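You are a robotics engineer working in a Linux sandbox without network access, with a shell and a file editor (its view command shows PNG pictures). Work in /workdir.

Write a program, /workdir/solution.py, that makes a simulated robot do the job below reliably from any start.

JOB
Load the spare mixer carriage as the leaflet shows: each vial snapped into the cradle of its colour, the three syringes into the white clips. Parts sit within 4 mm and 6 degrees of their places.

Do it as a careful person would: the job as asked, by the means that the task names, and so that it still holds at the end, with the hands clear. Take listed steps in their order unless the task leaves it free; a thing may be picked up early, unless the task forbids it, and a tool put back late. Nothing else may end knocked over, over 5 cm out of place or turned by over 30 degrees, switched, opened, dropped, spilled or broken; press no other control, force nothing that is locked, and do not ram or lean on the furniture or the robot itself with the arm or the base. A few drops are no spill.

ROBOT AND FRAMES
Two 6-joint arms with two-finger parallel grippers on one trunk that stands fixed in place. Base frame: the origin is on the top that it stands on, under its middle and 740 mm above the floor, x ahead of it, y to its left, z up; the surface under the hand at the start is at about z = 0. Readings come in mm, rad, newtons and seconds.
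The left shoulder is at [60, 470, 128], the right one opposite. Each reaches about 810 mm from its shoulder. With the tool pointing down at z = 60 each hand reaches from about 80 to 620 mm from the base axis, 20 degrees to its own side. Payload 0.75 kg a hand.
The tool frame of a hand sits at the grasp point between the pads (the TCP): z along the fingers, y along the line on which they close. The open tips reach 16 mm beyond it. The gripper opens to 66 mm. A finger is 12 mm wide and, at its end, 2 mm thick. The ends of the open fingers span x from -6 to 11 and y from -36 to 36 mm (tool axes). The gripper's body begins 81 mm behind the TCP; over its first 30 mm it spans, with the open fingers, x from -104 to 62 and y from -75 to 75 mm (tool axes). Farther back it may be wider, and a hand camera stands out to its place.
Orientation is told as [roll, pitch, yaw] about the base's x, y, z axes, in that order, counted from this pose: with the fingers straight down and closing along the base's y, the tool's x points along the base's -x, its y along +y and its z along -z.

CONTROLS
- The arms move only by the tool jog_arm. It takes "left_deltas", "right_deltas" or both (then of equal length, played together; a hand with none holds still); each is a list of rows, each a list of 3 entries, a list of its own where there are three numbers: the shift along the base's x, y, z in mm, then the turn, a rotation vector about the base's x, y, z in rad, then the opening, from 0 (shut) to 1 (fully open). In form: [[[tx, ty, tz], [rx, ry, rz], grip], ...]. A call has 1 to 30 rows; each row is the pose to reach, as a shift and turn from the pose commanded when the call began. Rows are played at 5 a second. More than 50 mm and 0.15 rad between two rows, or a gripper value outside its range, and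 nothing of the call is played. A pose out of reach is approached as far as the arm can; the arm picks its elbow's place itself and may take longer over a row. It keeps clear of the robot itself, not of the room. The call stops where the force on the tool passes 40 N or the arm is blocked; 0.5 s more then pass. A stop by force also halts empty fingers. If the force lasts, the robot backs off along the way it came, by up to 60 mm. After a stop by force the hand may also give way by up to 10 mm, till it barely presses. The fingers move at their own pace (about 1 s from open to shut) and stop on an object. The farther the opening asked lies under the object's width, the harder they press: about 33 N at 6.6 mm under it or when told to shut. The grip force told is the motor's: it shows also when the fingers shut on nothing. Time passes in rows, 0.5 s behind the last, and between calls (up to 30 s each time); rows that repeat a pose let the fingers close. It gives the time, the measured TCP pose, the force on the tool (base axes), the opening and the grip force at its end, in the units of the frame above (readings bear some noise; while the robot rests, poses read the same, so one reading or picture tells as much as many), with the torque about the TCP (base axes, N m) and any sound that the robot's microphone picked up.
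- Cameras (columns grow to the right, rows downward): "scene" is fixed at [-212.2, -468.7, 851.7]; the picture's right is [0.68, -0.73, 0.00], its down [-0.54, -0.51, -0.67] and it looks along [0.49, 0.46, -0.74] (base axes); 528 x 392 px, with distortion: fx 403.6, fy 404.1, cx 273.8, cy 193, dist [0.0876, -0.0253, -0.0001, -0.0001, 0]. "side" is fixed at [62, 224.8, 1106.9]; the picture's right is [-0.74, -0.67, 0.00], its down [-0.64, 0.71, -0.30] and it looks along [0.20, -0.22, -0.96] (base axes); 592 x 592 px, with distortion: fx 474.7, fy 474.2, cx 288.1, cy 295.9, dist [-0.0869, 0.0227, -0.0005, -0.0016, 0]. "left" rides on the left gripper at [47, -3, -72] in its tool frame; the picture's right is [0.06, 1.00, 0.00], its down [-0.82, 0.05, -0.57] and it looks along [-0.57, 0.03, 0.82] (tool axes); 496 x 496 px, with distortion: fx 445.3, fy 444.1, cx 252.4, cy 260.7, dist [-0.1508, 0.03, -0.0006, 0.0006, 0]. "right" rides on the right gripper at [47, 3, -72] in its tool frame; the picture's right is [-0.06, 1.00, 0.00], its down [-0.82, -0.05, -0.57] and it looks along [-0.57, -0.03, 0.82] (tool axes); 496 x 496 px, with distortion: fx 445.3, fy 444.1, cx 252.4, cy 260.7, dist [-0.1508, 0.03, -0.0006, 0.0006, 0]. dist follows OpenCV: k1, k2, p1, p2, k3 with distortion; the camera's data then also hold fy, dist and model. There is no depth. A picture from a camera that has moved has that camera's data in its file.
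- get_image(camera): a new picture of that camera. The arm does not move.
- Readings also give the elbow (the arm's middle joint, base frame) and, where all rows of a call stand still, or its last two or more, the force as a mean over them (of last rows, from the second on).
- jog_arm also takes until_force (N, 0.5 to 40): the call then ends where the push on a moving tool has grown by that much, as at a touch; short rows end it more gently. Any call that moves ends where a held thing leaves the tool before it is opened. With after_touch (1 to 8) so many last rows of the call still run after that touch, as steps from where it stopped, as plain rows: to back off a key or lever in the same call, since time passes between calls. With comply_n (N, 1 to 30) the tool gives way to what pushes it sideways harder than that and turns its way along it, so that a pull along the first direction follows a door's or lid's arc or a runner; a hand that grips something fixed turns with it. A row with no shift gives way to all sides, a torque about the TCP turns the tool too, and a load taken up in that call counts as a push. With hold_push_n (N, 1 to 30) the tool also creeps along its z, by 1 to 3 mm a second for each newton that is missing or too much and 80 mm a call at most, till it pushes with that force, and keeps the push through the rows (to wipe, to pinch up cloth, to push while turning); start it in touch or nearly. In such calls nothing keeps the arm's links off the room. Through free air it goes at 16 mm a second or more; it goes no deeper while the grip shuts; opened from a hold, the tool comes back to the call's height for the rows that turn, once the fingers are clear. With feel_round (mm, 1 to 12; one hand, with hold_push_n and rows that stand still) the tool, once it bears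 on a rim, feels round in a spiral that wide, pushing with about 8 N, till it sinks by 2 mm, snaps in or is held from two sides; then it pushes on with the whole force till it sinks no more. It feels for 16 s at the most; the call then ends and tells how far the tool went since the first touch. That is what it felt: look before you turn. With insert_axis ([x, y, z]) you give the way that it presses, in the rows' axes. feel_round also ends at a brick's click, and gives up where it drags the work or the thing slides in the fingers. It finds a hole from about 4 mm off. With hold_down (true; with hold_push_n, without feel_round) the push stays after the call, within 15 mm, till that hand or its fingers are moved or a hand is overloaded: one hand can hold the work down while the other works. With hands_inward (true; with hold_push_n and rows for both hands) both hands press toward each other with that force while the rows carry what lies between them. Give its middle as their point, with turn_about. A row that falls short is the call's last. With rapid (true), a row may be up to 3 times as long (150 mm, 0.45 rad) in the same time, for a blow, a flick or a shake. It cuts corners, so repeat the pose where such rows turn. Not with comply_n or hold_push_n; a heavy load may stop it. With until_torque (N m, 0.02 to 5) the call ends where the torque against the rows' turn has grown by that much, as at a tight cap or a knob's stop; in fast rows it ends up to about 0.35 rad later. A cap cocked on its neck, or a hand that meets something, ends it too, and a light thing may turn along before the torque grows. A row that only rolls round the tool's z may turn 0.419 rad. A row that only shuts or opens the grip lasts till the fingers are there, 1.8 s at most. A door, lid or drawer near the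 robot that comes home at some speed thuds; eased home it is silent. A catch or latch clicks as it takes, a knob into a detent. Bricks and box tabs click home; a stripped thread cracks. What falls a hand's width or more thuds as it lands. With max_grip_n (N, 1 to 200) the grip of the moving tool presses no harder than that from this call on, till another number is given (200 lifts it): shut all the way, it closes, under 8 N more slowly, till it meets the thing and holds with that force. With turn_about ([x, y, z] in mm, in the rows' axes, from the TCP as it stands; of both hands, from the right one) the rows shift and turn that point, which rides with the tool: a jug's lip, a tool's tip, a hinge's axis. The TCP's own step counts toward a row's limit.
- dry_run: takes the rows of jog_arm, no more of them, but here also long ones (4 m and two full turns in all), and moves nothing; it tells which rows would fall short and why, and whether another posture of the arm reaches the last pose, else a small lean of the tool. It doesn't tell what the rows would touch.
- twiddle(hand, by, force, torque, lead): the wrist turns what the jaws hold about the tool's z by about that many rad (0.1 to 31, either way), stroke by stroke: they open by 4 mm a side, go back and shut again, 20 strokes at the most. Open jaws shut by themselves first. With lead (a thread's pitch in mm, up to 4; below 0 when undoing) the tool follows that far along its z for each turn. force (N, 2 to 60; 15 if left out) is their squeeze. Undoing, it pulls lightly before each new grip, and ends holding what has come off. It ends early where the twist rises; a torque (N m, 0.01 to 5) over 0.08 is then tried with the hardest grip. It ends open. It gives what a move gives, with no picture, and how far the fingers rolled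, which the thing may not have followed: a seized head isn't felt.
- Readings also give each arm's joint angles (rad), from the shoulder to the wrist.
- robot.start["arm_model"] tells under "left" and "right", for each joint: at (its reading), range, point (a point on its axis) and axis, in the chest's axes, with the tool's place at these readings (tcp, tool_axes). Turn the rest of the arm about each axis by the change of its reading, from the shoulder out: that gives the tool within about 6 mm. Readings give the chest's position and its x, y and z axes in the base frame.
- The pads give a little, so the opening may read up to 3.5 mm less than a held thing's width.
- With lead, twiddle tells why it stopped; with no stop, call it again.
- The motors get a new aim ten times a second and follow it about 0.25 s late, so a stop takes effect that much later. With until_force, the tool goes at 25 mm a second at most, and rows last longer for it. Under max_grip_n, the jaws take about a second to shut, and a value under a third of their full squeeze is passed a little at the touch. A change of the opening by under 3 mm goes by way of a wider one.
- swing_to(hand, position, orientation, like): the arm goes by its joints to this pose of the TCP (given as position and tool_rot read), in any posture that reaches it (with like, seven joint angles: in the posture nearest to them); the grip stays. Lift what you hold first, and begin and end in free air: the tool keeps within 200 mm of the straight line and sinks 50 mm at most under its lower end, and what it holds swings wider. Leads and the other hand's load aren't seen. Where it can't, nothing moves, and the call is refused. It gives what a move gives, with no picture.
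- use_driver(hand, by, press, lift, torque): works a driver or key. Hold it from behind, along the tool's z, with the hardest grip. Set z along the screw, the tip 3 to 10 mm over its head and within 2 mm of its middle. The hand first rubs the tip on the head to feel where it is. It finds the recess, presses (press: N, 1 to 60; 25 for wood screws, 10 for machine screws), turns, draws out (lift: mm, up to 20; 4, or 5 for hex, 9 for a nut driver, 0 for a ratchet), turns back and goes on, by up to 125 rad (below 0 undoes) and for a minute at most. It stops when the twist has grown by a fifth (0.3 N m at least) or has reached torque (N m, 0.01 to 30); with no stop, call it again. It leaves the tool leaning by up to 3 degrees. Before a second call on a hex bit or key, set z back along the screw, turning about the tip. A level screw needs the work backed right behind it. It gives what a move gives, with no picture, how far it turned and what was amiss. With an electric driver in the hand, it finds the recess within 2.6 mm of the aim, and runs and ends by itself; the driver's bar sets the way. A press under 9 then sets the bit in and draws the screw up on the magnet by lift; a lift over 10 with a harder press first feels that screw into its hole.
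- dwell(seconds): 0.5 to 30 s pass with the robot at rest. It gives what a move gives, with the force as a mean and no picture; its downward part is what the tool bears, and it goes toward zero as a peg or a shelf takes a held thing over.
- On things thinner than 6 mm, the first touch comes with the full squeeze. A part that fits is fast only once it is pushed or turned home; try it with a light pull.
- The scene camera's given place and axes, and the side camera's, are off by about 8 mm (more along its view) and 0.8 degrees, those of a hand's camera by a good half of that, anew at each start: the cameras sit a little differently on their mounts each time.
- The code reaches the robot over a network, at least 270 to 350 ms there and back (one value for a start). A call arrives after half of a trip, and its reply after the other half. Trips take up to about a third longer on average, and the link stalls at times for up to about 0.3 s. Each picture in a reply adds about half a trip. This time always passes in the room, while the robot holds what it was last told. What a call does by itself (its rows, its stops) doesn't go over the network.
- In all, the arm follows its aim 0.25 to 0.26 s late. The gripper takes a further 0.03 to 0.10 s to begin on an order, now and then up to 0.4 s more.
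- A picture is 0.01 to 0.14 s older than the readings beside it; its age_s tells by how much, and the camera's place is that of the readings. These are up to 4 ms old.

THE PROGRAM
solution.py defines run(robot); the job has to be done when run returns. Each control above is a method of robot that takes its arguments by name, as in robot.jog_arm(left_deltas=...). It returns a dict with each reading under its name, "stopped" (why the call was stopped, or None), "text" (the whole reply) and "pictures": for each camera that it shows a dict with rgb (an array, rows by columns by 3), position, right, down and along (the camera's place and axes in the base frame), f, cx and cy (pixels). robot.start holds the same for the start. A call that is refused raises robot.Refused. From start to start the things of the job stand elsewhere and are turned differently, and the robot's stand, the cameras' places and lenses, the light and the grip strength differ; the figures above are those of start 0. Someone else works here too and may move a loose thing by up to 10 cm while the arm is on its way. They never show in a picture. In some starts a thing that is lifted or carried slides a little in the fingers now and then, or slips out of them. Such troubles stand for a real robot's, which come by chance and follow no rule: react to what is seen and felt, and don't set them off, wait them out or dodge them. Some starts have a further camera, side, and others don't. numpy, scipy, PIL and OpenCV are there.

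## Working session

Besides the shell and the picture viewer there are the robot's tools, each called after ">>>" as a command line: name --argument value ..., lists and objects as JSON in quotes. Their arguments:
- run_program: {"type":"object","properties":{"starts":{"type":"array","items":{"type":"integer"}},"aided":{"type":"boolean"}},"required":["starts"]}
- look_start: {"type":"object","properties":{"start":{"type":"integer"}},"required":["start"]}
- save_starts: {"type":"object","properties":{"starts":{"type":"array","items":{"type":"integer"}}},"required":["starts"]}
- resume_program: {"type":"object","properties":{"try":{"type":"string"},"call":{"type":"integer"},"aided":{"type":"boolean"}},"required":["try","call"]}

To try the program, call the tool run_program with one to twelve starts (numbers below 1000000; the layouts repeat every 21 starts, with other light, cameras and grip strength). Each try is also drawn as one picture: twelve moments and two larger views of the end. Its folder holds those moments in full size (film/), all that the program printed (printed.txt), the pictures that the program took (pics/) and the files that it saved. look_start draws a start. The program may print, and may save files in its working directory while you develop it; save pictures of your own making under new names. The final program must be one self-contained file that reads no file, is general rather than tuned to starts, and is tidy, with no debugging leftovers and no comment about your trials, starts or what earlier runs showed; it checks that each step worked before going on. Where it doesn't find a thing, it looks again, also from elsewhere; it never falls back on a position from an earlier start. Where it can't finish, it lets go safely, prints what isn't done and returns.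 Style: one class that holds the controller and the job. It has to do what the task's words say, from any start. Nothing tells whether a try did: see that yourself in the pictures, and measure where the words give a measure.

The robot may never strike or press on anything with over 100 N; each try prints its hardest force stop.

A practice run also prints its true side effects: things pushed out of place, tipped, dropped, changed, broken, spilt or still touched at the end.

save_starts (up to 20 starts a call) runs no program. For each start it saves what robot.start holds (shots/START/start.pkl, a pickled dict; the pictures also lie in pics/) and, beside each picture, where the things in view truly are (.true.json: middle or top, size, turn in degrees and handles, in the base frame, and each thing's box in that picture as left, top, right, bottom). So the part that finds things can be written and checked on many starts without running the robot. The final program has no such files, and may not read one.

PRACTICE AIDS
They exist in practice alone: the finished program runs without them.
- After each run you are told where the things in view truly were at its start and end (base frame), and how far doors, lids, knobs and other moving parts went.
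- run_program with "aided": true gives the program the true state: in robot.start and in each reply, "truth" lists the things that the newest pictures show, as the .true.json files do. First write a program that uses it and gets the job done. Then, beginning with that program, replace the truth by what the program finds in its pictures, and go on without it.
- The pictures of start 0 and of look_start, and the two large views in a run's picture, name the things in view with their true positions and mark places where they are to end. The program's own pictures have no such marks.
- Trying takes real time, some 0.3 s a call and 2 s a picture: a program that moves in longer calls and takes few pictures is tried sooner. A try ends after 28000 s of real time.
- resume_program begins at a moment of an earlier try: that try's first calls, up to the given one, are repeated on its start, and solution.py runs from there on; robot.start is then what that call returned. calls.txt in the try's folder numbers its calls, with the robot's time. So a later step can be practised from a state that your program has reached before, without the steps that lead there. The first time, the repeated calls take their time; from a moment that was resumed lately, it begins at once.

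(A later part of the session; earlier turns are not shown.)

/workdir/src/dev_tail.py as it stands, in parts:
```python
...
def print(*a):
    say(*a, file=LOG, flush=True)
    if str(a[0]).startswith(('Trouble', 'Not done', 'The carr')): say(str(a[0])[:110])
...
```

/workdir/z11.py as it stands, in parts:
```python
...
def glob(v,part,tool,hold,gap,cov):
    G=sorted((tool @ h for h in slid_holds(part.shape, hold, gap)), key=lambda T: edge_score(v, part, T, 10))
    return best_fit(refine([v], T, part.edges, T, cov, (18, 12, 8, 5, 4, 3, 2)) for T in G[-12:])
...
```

>>> run_program --starts '[49,50,51,53,54,57,58,59]'

```text
start 49: the program ran to its end; ended at 837 s after 375 calls; force stops 0; side effects: none; picture: runs/029_start49/film.png
truly, at the start (base frame, mm): green-capped vial middle [161.0, 176.0, 55.0], turned -44.0 degrees; yellow-capped vial middle [336.0, 368.0, 55.0], turned -97.0 degrees; red-capped vial middle [476.0, 146.0, 55.0], turned 17.0 degrees; blue-capped vial middle [302.0, 442.0, 55.0], turned -108.0 degrees; diluent syringe middle [260.0, -278.0, 9.0], turned -75.0 degrees; diluent syringe middle [436.0, -313.0, 9.0], turned -112.0 degrees; diluent syringe middle [285.0, -410.0, 9.0], turned -77.0 degrees; carriage third clip right jaw middle [303.0, -224.0, 68.0], turned to -0.0 degrees (shut 0.0, open 14.0); carriage third clip left jaw middle [303.0, -204.0, 68.0], turned to -0.0 degrees (shut 0.0, open 14.0); carriage second clip right jaw middle [303.0, -174.0, 68.0], turned to -0.0 degrees (shut 0.0, open 14.0); carriage second clip left jaw middle [303.0, -154.0, 68.0], turned to -0.0 degrees (shut 0.0, open 14.0); carriage first clip right jaw middle [303.0, -124.0, 68.0], turned to -0.0 degrees (shut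 0.0, open 14.0); carriage first clip left jaw middle [303.0, -104.0, 68.0], turned to -0.0 degrees (shut 0.0, open 14.0); blue cradle right clip middle [366.0, -75.0, 82.0], turned to -0.0 degrees (shut 0.0, open 14.0); blue cradle left clip middle [366.0, -21.0, 82.0], turned to -0.0 degrees (shut 0.0, open 14.0); red cradle right clip middle [366.0, 2.0, 82.0], turned to -0.0 degrees (shut 0.0, open 14.0)
truly, at the end (base frame, mm): green-capped vial middle [327.0, 183.0, 75.0], turned 90.0 degrees; yellow-capped vial middle [327.0, 106.0, 75.0], turned 90.0 degrees; red-capped vial middle [326.0, 29.0, 74.0], turned -90.0 degrees; blue-capped vial middle [326.0, -48.0, 74.0], turned 90.0 degrees; diluent syringe middle [336.0, -215.0, 71.0], turned -91.0 degrees; diluent syringe middle [334.0, -114.0, 71.0], turned -90.0 degrees; diluent syringe middle [334.0, -164.0, 71.0], turned -90.0 degrees; carriage third clip right jaw middle [303.0, -224.0, 68.0], turned to -0.0 degrees (shut 0.0, open 14.0); carriage third clip left jaw middle [303.0, -204.0, 68.0], turned to -0.0 degrees (shut 0.0, open 14.0); green cradle left clip middle [366.0, 210.0, 82.0], turned to -0.0 degrees (shut 0.0, open 14.0)
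truly, parts that move: carriage third clip right jaw turns from 0 (shut) to 14 (open) degrees: -0 at the start, -0 to 1.5 on the way, -0 at the end; carriage third clip left jaw turns from 0 (shut) to 14 (open) degrees: -0 at the start, -0 to 1.3 on the way, -0 at the end; carriage second clip right jaw turns from 0 (shut) to 14 (open) degrees: -0 at the start, -0 to 0.6 on the way, -0 at the end; carriage second clip left jaw turns from 0 (shut) to 14 (open) degrees: -0 at the start, -0 to 3.4 on the way, -0 at the end; carriage first clip right jaw turns from 0 (shut) to 14 (open) degrees: -0 at the start, -0 to 0.8 on the way, -0 at the end; carriage first clip left jaw turns from 0 (shut) to 14 (open) degrees: -0 at the start, -0 to -0 on the way, -0 at the end; blue cradle right clip turns from 0 (shut) to 14 (open) degrees: -0 at the start, -0 to 4.2 on the way, -0 at the end; blue cradle left clip turns from 0 (shut) to 14 (open) degrees: -0 at the start, -0 to 7.4 on the way, -0 at the end
Trouble: the left arm was stopped in row 9 (left hand): the held thing left the tool; the commanded pose is now the measured one
The carriage is loaded.

start 50: the program ran to its end; ended at 714 s after 312 calls; force stops 0; side effects: none; picture: runs/029_start50/film.png
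truly, at the start (base frame, mm): green-capped vial middle [361.0, 386.0, 55.0], turned 121.0 degrees; yellow-capped vial middle [101.0, 259.0, 55.0], turned -179.0 degrees; red-capped vial middle [120.0, 149.0, 55.0], turned 142.0 degrees; blue-capped vial middle [212.0, 391.0, 55.0], turned -154.0 degrees; diluent syringe middle [105.0, -210.0, 9.0], turned -59.0 degrees; diluent syringe middle [343.0, -341.0, 9.0], turned -74.0 degrees; diluent syringe middle [244.0, -460.0, 9.0], turned -81.0 degrees; red cradle left clip middle [266.0, 56.0, 82.0], turned to -0.0 degrees (shut 0.0, open 14.0); yellow cradle right clip middle [266.0, 79.0, 82.0], turned to -0.0 degrees (shut 0.0, open 14.0); blue cradle right clip middle [266.0, -75.0, 82.0], turned to -0.0 degrees (shut 0.0, open 14.0); red cradle right clip middle [266.0, 2.0, 82.0], turned to -0.0 degrees (shut 0.0, open 14.0); yellow cradle left clip middle [266.0, 133.0, 82.0], turned to -0.0 degrees (shut 0.0, open 14.0); leaflet middle [432.0, -27.0, 133.0], turned -98.0 degrees; blue cradle left clip middle [266.0, -21.0, 82.0], turned to -0.0 degrees (shut 0.0, open 14.0); green cradle right clip middle [266.0, 156.0, 82.0], turned to -0.0 degrees (shut 0.0, open 14.0); carriage second clip left jaw middle [203.0, -154.0, 68.0], turned to -0.0 degrees (shut 0.0, open 14.0)
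truly, at the end (base frame, mm): green-capped vial middle [227.0, 183.0, 74.0], turned 90.0 degrees; yellow-capped vial middle [227.0, 106.0, 75.0], turned 90.0 degrees; red-capped vial middle [227.0, 29.0, 74.0], turned -90.0 degrees; blue-capped vial middle [227.0, -48.0, 75.0], turned -90.0 degrees; diluent syringe middle [235.0, -114.0, 71.0], turned -90.0 degrees; diluent syringe middle [234.0, -164.0, 71.0], turned -90.0 degrees; diluent syringe middle [234.0, -214.0, 71.0], turned -90.0 degrees; green cradle left clip middle [266.0, 210.0, 82.0], turned to -0.0 degrees (shut 0.0, open 14.0); carriage third clip right jaw middle [203.0, -224.0, 68.0], turned to -0.0 degrees (shut 0.0, open 14.0); carriage third clip left jaw middle [203.0, -204.0, 68.0], turned to -0.0 degrees (shut 0.0, open 14.0)
truly, parts that move: red cradle left clip turns from 0 (shut) to 14 (open) degrees: -0 at the start, -0 to 5.4 on the way, -0 at the end; yellow cradle right clip turns from 0 (shut) to 14 (open) degrees: -0 at the start, -0 to 4.5 on the way, -0 at the end; blue cradle right clip turns from 0 (shut) to 14 (open) degrees: -0 at the start, -0 to 4.9 on the way, -0 at the end; red cradle right clip turns from 0 (shut) to 14 (open) degrees: -0 at the start, -0 to 3 on the way, -0 at the end; yellow cradle left clip turns from 0 (shut) to 14 (open) degrees: -0 at the start, -0 to 5.7 on the way, -0 at the end; blue cradle left clip turns from 0 (shut) to 14 (open) degrees: -0 at the start, -0 to 7.1 on the way, -0 at the end; green cradle right clip turns from 0 (shut) to 14 (open) degrees: -0 at the start, -0 to 5.3 on the way, -0 at the end; carriage second clip left jaw turns from 0 (shut) to 14 (open) degrees: -0 at the start, -0 to 2.3 on the way, -0 at the end
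The carriage is loaded.

start 51: the program ran to its end; ended at 766 s after 328 calls; force stops 0; side effects: none; picture: runs/029_start51/film.png
truly, at the start (base frame, mm): green-capped vial middle [270.0, 397.0, 55.0], turned -177.0 degrees; yellow-capped vial middle [499.0, -12.0, 55.0], turned -154.0 degrees; red-capped vial middle [481.0, 235.0, 55.0], turned -22.0 degrees; blue-capped vial middle [429.0, 561.0, 55.0], turned 72.0 degrees; diluent syringe middle [524.0, -124.0, 9.0], turned -113.0 degrees; diluent syringe middle [505.0, -263.0, 9.0], turned -103.0 degrees; diluent syringe middle [292.0, -377.0, 9.0], turned -103.0 degrees; carriage second clip right jaw middle [353.0, -124.0, 68.0], turned to -0.0 degrees (shut 0.0, open 14.0); carriage second clip left jaw middle [353.0, -104.0, 68.0], turned to -0.0 degrees (shut 0.0, open 14.0); carriage third clip left jaw middle [353.0, -154.0, 68.0], turned to -0.0 degrees (shut 0.0, open 14.0); carriage first clip right jaw middle [353.0, -74.0, 68.0], turned to -0.0 degrees (shut 0.0, open 14.0); carriage third clip right jaw middle [353.0, -174.0, 68.0], turned to -0.0 degrees (shut 0.0, open 14.0); carriage first clip left jaw middle [353.0, -54.0, 68.0], turned to -0.0 degrees (shut 0.0, open 14.0); blue cradle right clip middle [416.0, -25.0, 82.0], turned to -0.0 degrees (shut 0.0, open 14.0); blue cradle left clip middle [416.0, 29.0, 82.0], turned to -0.0 degrees (shut 0.0, open 14.0); red cradle right clip middle [416.0, 52.0, 82.0], turned to -0.0 degrees (shut 0.0, open 14.0)
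truly, at the end (base frame, mm): green-capped vial middle [377.0, 233.0, 74.0], turned 90.0 degrees; yellow-capped vial middle [377.0, 156.0, 75.0], turned 90.0 degrees; red-capped vial middle [377.0, 79.0, 75.0], turned -90.0 degrees; blue-capped vial middle [376.0, 2.0, 74.0], turned 90.0 degrees; diluent syringe middle [384.0, -64.0, 71.0], turned -90.0 degrees; diluent syringe middle [385.0, -114.0, 71.0], turned -90.0 degrees; diluent syringe middle [384.0, -164.0, 71.0], turned -90.0 degrees; green cradle left clip middle [416.0, 260.0, 82.0], turned to -0.0 degrees (shut 0.0, open 14.0); green cradle right clip middle [416.0, 206.0, 82.0], turned to -0.0 degrees (shut 0.0, open 14.0)
truly, parts that move: carriage second clip right jaw turns from 0 (shut) to 14 (open) degrees: -0 at the start, -0 to 1.6 on the way, -0 at the end; carriage second clip left jaw turns from 0 (shut) to 14 (open) degrees: -0 at the start, -0 to 0.4 on the way, -0 at the end; carriage third clip left jaw turns from 0 (shut) to 14 (open) degrees: -0 at the start, -0 to 2.9 on the way, -0 at the end; carriage first clip right jaw turns from 0 (shut) to 14 (open) degrees: -0 at the start, -0 to 0.7 on the way, -0 at the end; carriage third clip right jaw turns from 0 (shut) to 14 (open) degrees: -0 at the start, -0 to 1.6 on the way, -0 at the end; carriage first clip left jaw turns from 0 (shut) to 14 (open) degrees: -0 at the start, -0 to 0.6 on the way, -0 at the end; blue cradle right clip turns from 0 (shut) to 14 (open) degrees: -0 at the start, -0 to 5.1 on the way, -0 at the end; blue cradle left clip turns from 0 (shut) to 14 (open) degrees: -0 at the start, -0 to 7.3 on the way, -0 at the end
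The carriage is loaded.

start 53: the program ran to its end; ended at 812 s after 353 calls; force stops 0; side effects: none; picture: runs/029_start53/film.png
truly, at the start (base frame, mm): green-capped vial middle [242.0, 335.0, 55.0], turned -110.0 degrees; yellow-capped vial middle [507.0, 197.0, 55.0], turned -96.0 degrees; red-capped vial middle [495.0, 75.0, 55.0], turned 23.0 degrees; blue-capped vial middle [278.0, -44.0, 55.0], turned 129.0 degrees; diluent syringe middle [348.0, -263.0, 9.0], turned -79.0 degrees; diluent syringe middle [331.0, -348.0, 9.0], turned -104.0 degrees; diluent syringe middle [374.0, -464.0, 9.0], turned -83.0 degrees; carriage third clip right jaw middle [353.0, -224.0, 68.0], turned to -0.0 degrees (shut 0.0, open 14.0); carriage third clip left jaw middle [353.0, -204.0, 68.0], turned to -0.0 degrees (shut 0.0, open 14.0); carriage second clip right jaw middle [353.0, -174.0, 68.0], turned to -0.0 degrees (shut 0.0, open 14.0); carriage second clip left jaw middle [353.0, -154.0, 68.0], turned to -0.0 degrees (shut 0.0, open 14.0); carriage first clip right jaw middle [353.0, -124.0, 68.0], turned to -0.0 degrees (shut 0.0, open 14.0); carriage first clip left jaw middle [353.0, -104.0, 68.0], turned to -0.0 degrees (shut 0.0, open 14.0); blue cradle right clip middle [416.0, -75.0, 82.0], turned to -0.0 degrees (shut 0.0, open 14.0); blue cradle left clip middle [416.0, -21.0, 82.0], turned to -0.0 degrees (shut 0.0, open 14.0); red cradle right clip middle [416.0, 2.0, 82.0], turned to -0.0 degrees (shut 0.0, open 14.0)
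truly, at the end (base frame, mm): green-capped vial middle [377.0, 183.0, 75.0], turned 90.0 degrees; yellow-capped vial middle [377.0, 106.0, 74.0], turned -90.0 degrees; red-capped vial middle [376.0, 29.0, 74.0], turned -90.0 degrees; blue-capped vial middle [377.0, -48.0, 75.0], turned -90.0 degrees; diluent syringe middle [384.0, -214.0, 71.0], turned -90.0 degrees; diluent syringe middle [384.0, -114.0, 71.0], turned -90.0 degrees; diluent syringe middle [385.0, -164.0, 71.0], turned -90.0 degrees; carriage third clip left jaw middle [353.0, -204.0, 68.0], turned to -0.0 degrees (shut 0.0, open 14.0); green cradle left clip middle [416.0, 210.0, 82.0], turned to -0.0 degrees (shut 0.0, open 14.0)
truly, parts that move: carriage third clip right jaw turns from 0 (shut) to 14 (open) degrees: -0 at the start, -0 to 1.8 on the way, -0 at the end; carriage third clip left jaw turns from 0 (shut) to 14 (open) degrees: -0 at the start, -0 to 0.9 on the way, -0 at the end; carriage second clip right jaw turns from 0 (shut) to 14 (open) degrees: -0 at the start, -0 to 1 on the way, -0 at the end; carriage second clip left jaw turns from 0 (shut) to 14 (open) degrees: -0 at the start, -0 to -0 on the way, -0 at the end; carriage first clip right jaw turns from 0 (shut) to 14 (open) degrees: -0 at the start, -0 to 3.1 on the way, -0 at the end; carriage first clip left jaw turns from 0 (shut) to 14 (open) degrees: -0 at the start, -0 to 0.3 on the way, -0 at the end; blue cradle right clip turns from 0 (shut) to 14 (open) degrees: -0 at the start, -0 to 6.2 on the way, -0 at the end; blue cradle left clip turns from 0 (shut) to 14 (open) degrees: -0 at the start, -0 to 4.9 on the way, -0 at the end
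The carriage is loaded.

start 54: the program ran to its end; ended at 725 s after 313 calls; force stops 0; side effects: none; picture: runs/029_start54/film.png
truly, at the start (base frame, mm): green-capped vial middle [261.0, 287.0, 55.0], turned -98.0 degrees; yellow-capped vial middle [245.0, 20.0, 55.0], turned 145.0 degrees; red-capped vial middle [436.0, 79.0, 55.0], turned -137.0 degrees; blue-capped vial middle [467.0, 340.0, 55.0], turned -109.0 degrees; diluent syringe middle [257.0, -277.0, 9.0], turned -100.0 degrees; diluent syringe middle [365.0, -351.0, 9.0], turned -84.0 degrees; diluent syringe middle [414.0, -449.0, 9.0], turned -79.0 degrees; yellow cradle right clip middle [366.0, 79.0, 82.0], turned to -0.0 degrees (shut 0.0, open 14.0); red cradle left clip middle [366.0, 56.0, 82.0], turned to -0.0 degrees (shut 0.0, open 14.0); yellow cradle left clip middle [366.0, 133.0, 82.0], turned to -0.0 degrees (shut 0.0, open 14.0); red cradle right clip middle [366.0, 2.0, 82.0], turned to -0.0 degrees (shut 0.0, open 14.0); green cradle right clip middle [366.0, 156.0, 82.0], turned to -0.0 degrees (shut 0.0, open 14.0); blue cradle left clip middle [366.0, -21.0, 82.0], turned to -0.0 degrees (shut 0.0, open 14.0); green cradle left clip middle [366.0, 210.0, 82.0], turned to -0.0 degrees (shut 0.0, open 14.0); blue cradle right clip middle [366.0, -75.0, 82.0], turned to -0.0 degrees (shut 0.0, open 14.0); carriage third clip right jaw middle [303.0, -224.0, 68.0], turned to -0.0 degrees (shut 0.0, open 14.0)
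truly, at the end (base frame, mm): green-capped vial middle [327.0, 183.0, 74.0], turned 90.0 degrees; yellow-capped vial middle [327.0, 106.0, 74.0], turned -90.0 degrees; red-capped vial middle [326.0, 29.0, 74.0], turned 90.0 degrees; blue-capped vial middle [326.0, -48.0, 74.0], turned 90.0 degrees; diluent syringe middle [335.0, -214.0, 71.0], turned -90.0 degrees; diluent syringe middle [334.0, -114.0, 71.0], turned -90.0 degrees; diluent syringe middle [335.0, -164.0, 71.0], turned -90.0 degrees; carriage third clip right jaw middle [303.0, -224.0, 68.0], turned to -0.0 degrees (shut 0.0, open 14.0); green cradle left clip middle [366.0, 210.0, 82.0], turned to -0.0 degrees (shut 0.0, open 14.0); carriage third clip left jaw middle [303.0, -204.0, 68.0], turned to -0.0 degrees (shut 0.0, open 14.0)
truly, parts that move: yellow cradle right clip turns from 0 (shut) to 14 (open) degrees: -0 at the start, -0 to 5.8 on the way, -0 at the end; red cradle left clip turns from 0 (shut) to 14 (open) degrees: -0 at the start, -0 to 4.4 on the way, -0 at the end; yellow cradle left clip turns from 0 (shut) to 14 (open) degrees: -0 at the start, -0 to 6.7 on the way, -0 at the end; red cradle right clip turns from 0 (shut) to 14 (open) degrees: -0 at the start, -0 to 8 on the way, -0 at the end; green cradle right clip turns from 0 (shut) to 14 (open) degrees: -0 at the start, -0 to 6.7 on the way, -0 at the end; blue cradle left clip turns from 0 (shut) to 14 (open) degrees: -0 at the start, -0 to 2 on the way, -0 at the end; green cradle left clip turns from 0 (shut) to 14 (open) degrees: -0 at the start, -0 to 5.7 on the way, -0 at the end; blue cradle right clip turns from 0 (shut) to 14 (open) degrees: -0 at the start, -0 to 7.5 on the way, -0 at the end
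The carriage is loaded.

start 57: the program ran to its end; ended at 781 s after 340 calls; force stops 0; side effects: none; picture: runs/029_start57/film.png
truly, at the start (base frame, mm): green-capped vial middle [566.0, 407.0, 55.0], turned -67.0 degrees; yellow-capped vial middle [459.0, 245.0, 55.0], turned 61.0 degrees; red-capped vial middle [462.0, 156.0, 55.0], turned -7.0 degrees; blue-capped vial middle [200.0, 260.0, 55.0], turned 75.0 degrees; diluent syringe middle [497.0, -297.0, 9.0], turned -81.0 degrees; diluent syringe middle [295.0, -335.0, 9.0], turned -67.0 degrees; diluent syringe middle [517.0, -426.0, 9.0], turned -53.0 degrees; carriage first clip right jaw middle [353.0, -174.0, 68.0], turned to -0.0 degrees (shut 0.0, open 14.0); carriage second clip left jaw middle [353.0, -204.0, 68.0], turned to -0.0 degrees (shut 0.0, open 14.0); carriage first clip left jaw middle [353.0, -154.0, 68.0], turned to -0.0 degrees (shut 0.0, open 14.0); carriage second clip right jaw middle [353.0, -224.0, 68.0], turned to -0.0 degrees (shut 0.0, open 14.0); carriage third clip left jaw middle [353.0, -254.0, 68.0], turned to -0.0 degrees (shut 0.0, open 14.0); blue cradle right clip middle [416.0, -125.0, 82.0], turned to -0.0 degrees (shut 0.0, open 14.0); carriage third clip right jaw middle [353.0, -274.0, 68.0], turned to -0.0 degrees (shut 0.0, open 14.0); blue cradle left clip middle [416.0, -71.0, 82.0], turned to -0.0 degrees (shut 0.0, open 14.0); red cradle right clip middle [416.0, -48.0, 82.0], turned to -0.0 degrees (shut 0.0, open 14.0)
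truly, at the end (base frame, mm): green-capped vial middle [376.0, 133.0, 74.0], turned -90.0 degrees; yellow-capped vial middle [377.0, 56.0, 74.0], turned -90.0 degrees; red-capped vial middle [377.0, -21.0, 74.0], turned 90.0 degrees; blue-capped vial middle [377.0, -98.0, 75.0], turned -90.0 degrees; diluent syringe middle [385.0, -164.0, 71.0], turned -90.0 degrees; diluent syringe middle [386.0, -264.0, 71.0], turned -90.0 degrees; diluent syringe middle [386.0, -214.0, 71.0], turned -90.0 degrees; carriage third clip right jaw middle [353.0, -274.0, 68.0], turned to -0.0 degrees (shut 0.0, open 14.0); carriage third clip left jaw middle [353.0, -254.0, 68.0], turned to -0.0 degrees (shut 0.0, open 14.0); carriage second clip right jaw middle [353.0, -224.0, 68.0], turned to -0.0 degrees (shut 0.0, open 14.0)
truly, parts that move: carriage first clip right jaw turns from 0 (shut) to 14 (open) degrees: -0 at the start, -0 to 0.1 on the way, -0 at the end; carriage second clip left jaw turns from 0 (shut) to 14 (open) degrees: -0 at the start, -0 to 1.1 on the way, -0 at the end; carriage first clip left jaw turns from 0 (shut) to 14 (open) degrees: -0 at the start, -0 to 3.4 on the way, -0 at the end; carriage second clip right jaw turns from 0 (shut) to 14 (open) degrees: -0 at the start, -0 to 2.3 on the way, -0 at the end; carriage third clip left jaw turns from 0 (shut) to 14 (open) degrees: -0 at the start, -0 to 1.6 on the way, -0 at the end; blue cradle right clip turns from 0 (shut) to 14 (open) degrees: -0 at the start, -0 to 4.3 on the way, -0 at the end; carriage third clip right jaw turns from 0 (shut) to 14 (open) degrees: -0 at the start, -0 to 1 on the way, -0 at the end; blue cradle left clip turns from 0 (shut) to 14 (open) degrees: -0 at the start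, -0 to 8.4 on the way, -0 at the end
The carriage is loaded.

start 58: the program ran to its end; ended at 728 s after 323 calls; force stops 0; side effects: none; picture: runs/029_start58/film.png
truly, at the start (base frame, mm): green-capped vial middle [494.0, 187.0, 55.0], turned -143.0 degrees; yellow-capped vial middle [205.0, -1.0, 55.0], turned -99.0 degrees; red-capped vial middle [292.0, 225.0, 55.0], turned -140.0 degrees; blue-capped vial middle [212.0, 102.0, 55.0], turned 116.0 degrees; diluent syringe middle [209.0, -368.0, 9.0], turned -110.0 degrees; diluent syringe middle [433.0, -444.0, 9.0], turned -113.0 degrees; diluent syringe middle [254.0, -472.0, 9.0], turned -95.0 degrees; yellow cradle left clip middle [366.0, 33.0, 82.0], turned to -0.0 degrees (shut 0.0, open 14.0); green cradle right clip middle [366.0, 56.0, 82.0], turned to -0.0 degrees (shut 0.0, open 14.0); yellow cradle right clip middle [366.0, -21.0, 82.0], turned to -0.0 degrees (shut 0.0, open 14.0); red cradle left clip middle [366.0, -44.0, 82.0], turned to -0.0 degrees (shut 0.0, open 14.0); green cradle left clip middle [366.0, 110.0, 82.0], turned to -0.0 degrees (shut 0.0, open 14.0); carriage second clip left jaw middle [303.0, -254.0, 68.0], turned to -0.0 degrees (shut 0.0, open 14.0); blue cradle right clip middle [366.0, -175.0, 82.0], turned to -0.0 degrees (shut 0.0, open 14.0); carriage second clip right jaw middle [303.0, -274.0, 68.0], turned to -0.0 degrees (shut 0.0, open 14.0); carriage first clip right jaw middle [303.0, -224.0, 68.0], turned to -0.0 degrees (shut 0.0, open 14.0)
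truly, at the end (base frame, mm): green-capped vial middle [326.0, 83.0, 75.0], turned 90.0 degrees; yellow-capped vial middle [327.0, 6.0, 74.0], turned 90.0 degrees; red-capped vial middle [327.0, -71.0, 74.0], turned 90.0 degrees; blue-capped vial middle [327.0, -148.0, 74.0], turned -90.0 degrees; diluent syringe middle [334.0, -264.0, 71.0], turned -90.0 degrees; diluent syringe middle [334.0, -213.0, 71.0], turned -89.0 degrees; diluent syringe middle [335.0, -313.0, 71.0], turned -89.0 degrees; carriage third clip right jaw middle [303.0, -324.0, 68.0], turned to -0.0 degrees (shut 0.0, open 14.0); carriage third clip left jaw middle [303.0, -304.0, 68.0], turned to -0.0 degrees (shut 0.0, open 14.0); carriage second clip right jaw middle [303.0, -274.0, 68.0], turned to -0.0 degrees (shut 0.0, open 14.0); carriage second clip left jaw middle [303.0, -254.0, 68.0], turned to -0.0 degrees (shut 0.0, open 14.0); carriage first clip right jaw middle [303.0, -224.0, 68.0], turned to -0.0 degrees (shut 0.0, open 14.0); carriage first clip left jaw middle [303.0, -204.0, 68.0], turned to -0.0 degrees (shut 0.0, open 14.0)
truly, parts that move: yellow cradle left clip turns from 0 (shut) to 14 (open) degrees: -0 at the start, -0 to 6.9 on the way, -0 at the end; green cradle right clip turns from 0 (shut) to 14 (open) degrees: -0 at the start, -0 to 4.3 on the way, -0 at the end; yellow cradle right clip turns from 0 (shut) to 14 (open) degrees: -0 at the start, -0 to 5.4 on the way, -0 at the end; red cradle left clip turns from 0 (shut) to 14 (open) degrees: -0 at the start, -0 to 4.8 on the way, -0 at the end; green cradle left clip turns from 0 (shut) to 14 (open) degrees: -0 at the start, -0 to 6.2 on the way, -0 at the end; carriage second clip left jaw turns from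 0 (shut) to 14 (open) degrees: -0 at the start, -0 to 2.2 on the way, -0 at the end; blue cradle right clip turns from 0 (shut) to 14 (open) degrees: -0 at the start, -0 to 5.1 on the way, -0 at the end; carriage second clip right jaw turns from 0 (shut) to 14 (open) degrees: -0 at the start, -0 to 0.9 on the way, -0 at the end
The carriage is loaded.

start 59: the program ran to its end; ended at 795 s after 343 calls; force stops 0; side effects: none; picture: runs/029_start59/film.png
truly, at the start (base frame, mm): green-capped vial middle [428.0, 431.0, 55.0], turned 11.0 degrees; yellow-capped vial middle [500.0, 347.0, 55.0], turned -144.0 degrees; red-capped vial middle [204.0, 422.0, 55.0], turned 87.0 degrees; blue-capped vial middle [277.0, 128.0, 55.0], turned -140.0 degrees; diluent syringe middle [264.0, -151.0, 9.0], turned -117.0 degrees; diluent syringe middle [413.0, -295.0, 9.0], turned -102.0 degrees; diluent syringe middle [366.0, -416.0, 9.0], turned -102.0 degrees; carriage second clip left jaw middle [353.0, -104.0, 68.0], turned to -0.0 degrees (shut 0.0, open 14.0); carriage first clip right jaw middle [353.0, -74.0, 68.0], turned to -0.0 degrees (shut 0.0, open 14.0); carriage second clip right jaw middle [353.0, -124.0, 68.0], turned to -0.0 degrees (shut 0.0, open 14.0); carriage first clip left jaw middle [353.0, -54.0, 68.0], turned to -0.0 degrees (shut 0.0, open 14.0); carriage third clip left jaw middle [353.0, -154.0, 68.0], turned to -0.0 degrees (shut 0.0, open 14.0); blue cradle right clip middle [416.0, -25.0, 82.0], turned to -0.0 degrees (shut 0.0, open 14.0); carriage third clip right jaw middle [353.0, -174.0, 68.0], turned to -0.0 degrees (shut 0.0, open 14.0); blue cradle left clip middle [416.0, 29.0, 82.0], turned to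 -0.0 degrees (shut 0.0, open 14.0); red cradle right clip middle [416.0, 52.0, 82.0], turned to -0.0 degrees (shut 0.0, open 14.0)
truly, at the end (base frame, mm): green-capped vial middle [377.0, 233.0, 74.0], turned -90.0 degrees; yellow-capped vial middle [377.0, 156.0, 74.0], turned 90.0 degrees; red-capped vial middle [377.0, 79.0, 74.0], turned 90.0 degrees; blue-capped vial middle [376.0, 2.0, 74.0], turned 90.0 degrees; diluent syringe middle [384.0, -164.0, 71.0], turned -90.0 degrees; diluent syringe middle [384.0, -114.0, 71.0], turned -90.0 degrees; diluent syringe middle [384.0, -64.0, 71.0], turned -90.0 degrees; green cradle left clip middle [416.0, 260.0, 82.0], turned to -0.0 degrees (shut 0.0, open 14.0); green cradle right clip middle [416.0, 206.0, 82.0], turned to -0.0 degrees (shut 0.0, open 14.0)
truly, parts that move: carriage second clip left jaw turns from 0 (shut) to 14 (open) degrees: -0 at the start, -0 to -0 on the way, -0 at the end; carriage first clip right jaw turns from 0 (shut) to 14 (open) degrees: -0 at the start, -0 to 1.2 on the way, -0 at the end; carriage second clip right jaw turns from 0 (shut) to 14 (open) degrees: -0 at the start, -0 to -0 on the way, -0 at the end; carriage first clip left jaw turns from 0 (shut) to 14 (open) degrees: -0 at the start, -0 to -0 on the way, -0 at the end; carriage third clip left jaw turns from 0 (shut) to 14 (open) degrees: -0 at the start, -0 to 1.1 on the way, -0 at the end; blue cradle right clip turns from 0 (shut) to 14 (open) degrees: -0 at the start, -0 to 3.8 on the way, -0 at the end; carriage third clip right jaw turns from 0 (shut) to 14 (open) degrees: -0 at the start, -0 to 0.8 on the way, -0 at the end; blue cradle left clip turns from 0 (shut) to 14 (open) degrees: -0 at the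 start, -0 to 5.5 on the way, -0 at the end
The carriage is loaded.
```

```bash
cd /workdir/runs/029_start49; ls; ls pics | wc -l; cat printed.txt; grep -n -i -E "left the tool|thud|stopp" calls.txt | cut -c1-300 | head; head -5 calls.txt | cut -c1-300; cat ../../so.py
```

```text
calls.txt
film
film.png
pics
printed.txt
solution.py
222
Trouble: the left arm was stopped in row 9 (left hand): the held thing left the tool; the commanded pose is now the measured one
The carriage is loaded.
1 0.9 s swing_to
2 1.9 s swing_to
3 4.8 s jog_arm
4 9.0 s jog_arm
5 10.6 s jog_arm
# so.py RUN ncols scale ids : shots with overlay of the fits made in them
import sys
from dv import *
l,S,d=load(sys.argv[1]); n=int(sys.argv[2]); sc=float(sys.argv[3]); ids=[]
for a in sys.argv[4:]:
    if '-' in a: x,y=a.split('-'); ids+=range(int(x),min(len(S),int(y or 9999)+1))
    else: ids.append(int(a))
mont([draw(l.view(S[i]),[(P,partial(part_edges,SYRINGE if c=='purple' else VIAL,c),(255,0,255) if ok else (0,0,255)) for c,P,ok in S[i].fits],sc,str(i)) for i in ids],n)
```

View /workdir/runs/029_start49/film.png

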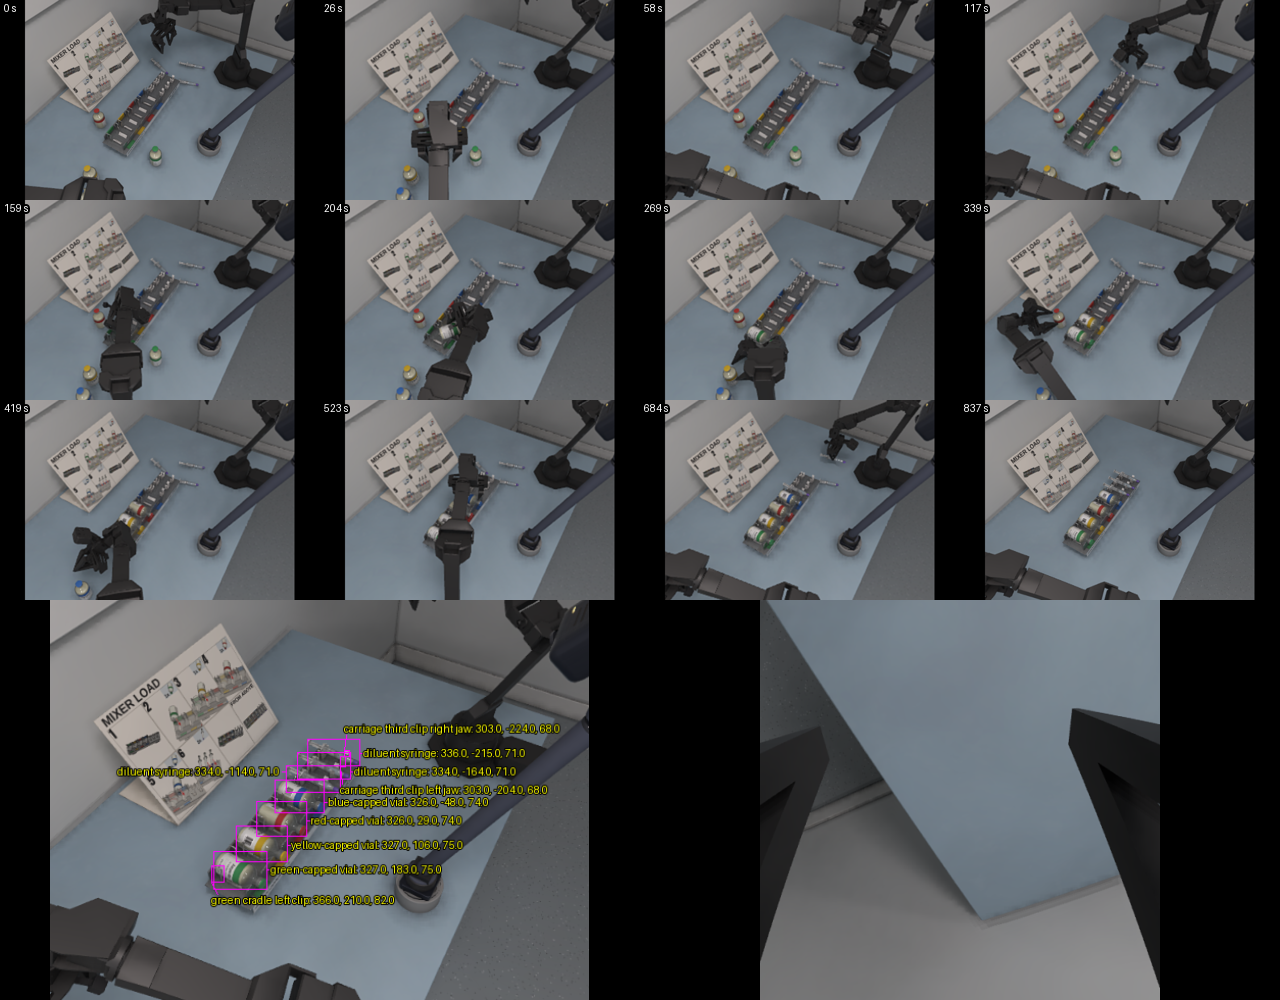

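```bash
cd /workdir/runs/029_start49; python3 - <<'E'
import glob,cv2,numpy as np,os
f=sorted(glob.glob('pics/*left*.png')); print(len(f),[os.path.basename(x) for x in f][:80])
f=f[-42:]
ims=[]
for x in f:
    im=cv2.resize(cv2.imread(x),(200,200),interpolation=cv2.INTER_AREA)
    cv2.putText(im,os.path.basename(x)[:3],(3,16),0,.55,(0,255,255),2); ims.append(im)
while len(ims)%7: ims.append(np.zeros_like(ims[0]))
cv2.imwrite('/workdir/v/a.png',np.vstack([np.hstack(ims[i:i+7]) for i in range(0,len(ims),7)]))
E
```

```text
59 ['000_left.png', '007_left.png', '009_left.png', '016_left.png', '019_left.png', '022_left.png', '024_left.png', '027_left.png', '029_left.png', '032_left.png', '034_left.png', '075_left.png', '077_left.png', '080_left.png', '082_left.png', '085_left.png', '087_left.png', '090_left.png', '092_left.png', '095_left.png', '102_left.png', '107_left.png', '115_left.png', '124_left.png', '127_left.png', '130_left.png', '132_left.png', '134_left.png', '137_left.png', '144_left.png', '149_left.png', '157_left.png', '166_left.png', '168_left.png', '170_left.png', '173_left.png', '179_left.png', '186_left.png', '194_left.png', '202_left.png', '206_left.png', '208_left.png', '210_left.png', '220_left.png', '222_left.png', '224_left.png', '227_left.png', '230_left.png', '232_left.png', '239_left.png', '245_left.png', '253_left.png', '261_left.png', '264_left.png', '275_left.png', '277_left.png', '280_left.png', '288_left.png', '419_left.png']
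```

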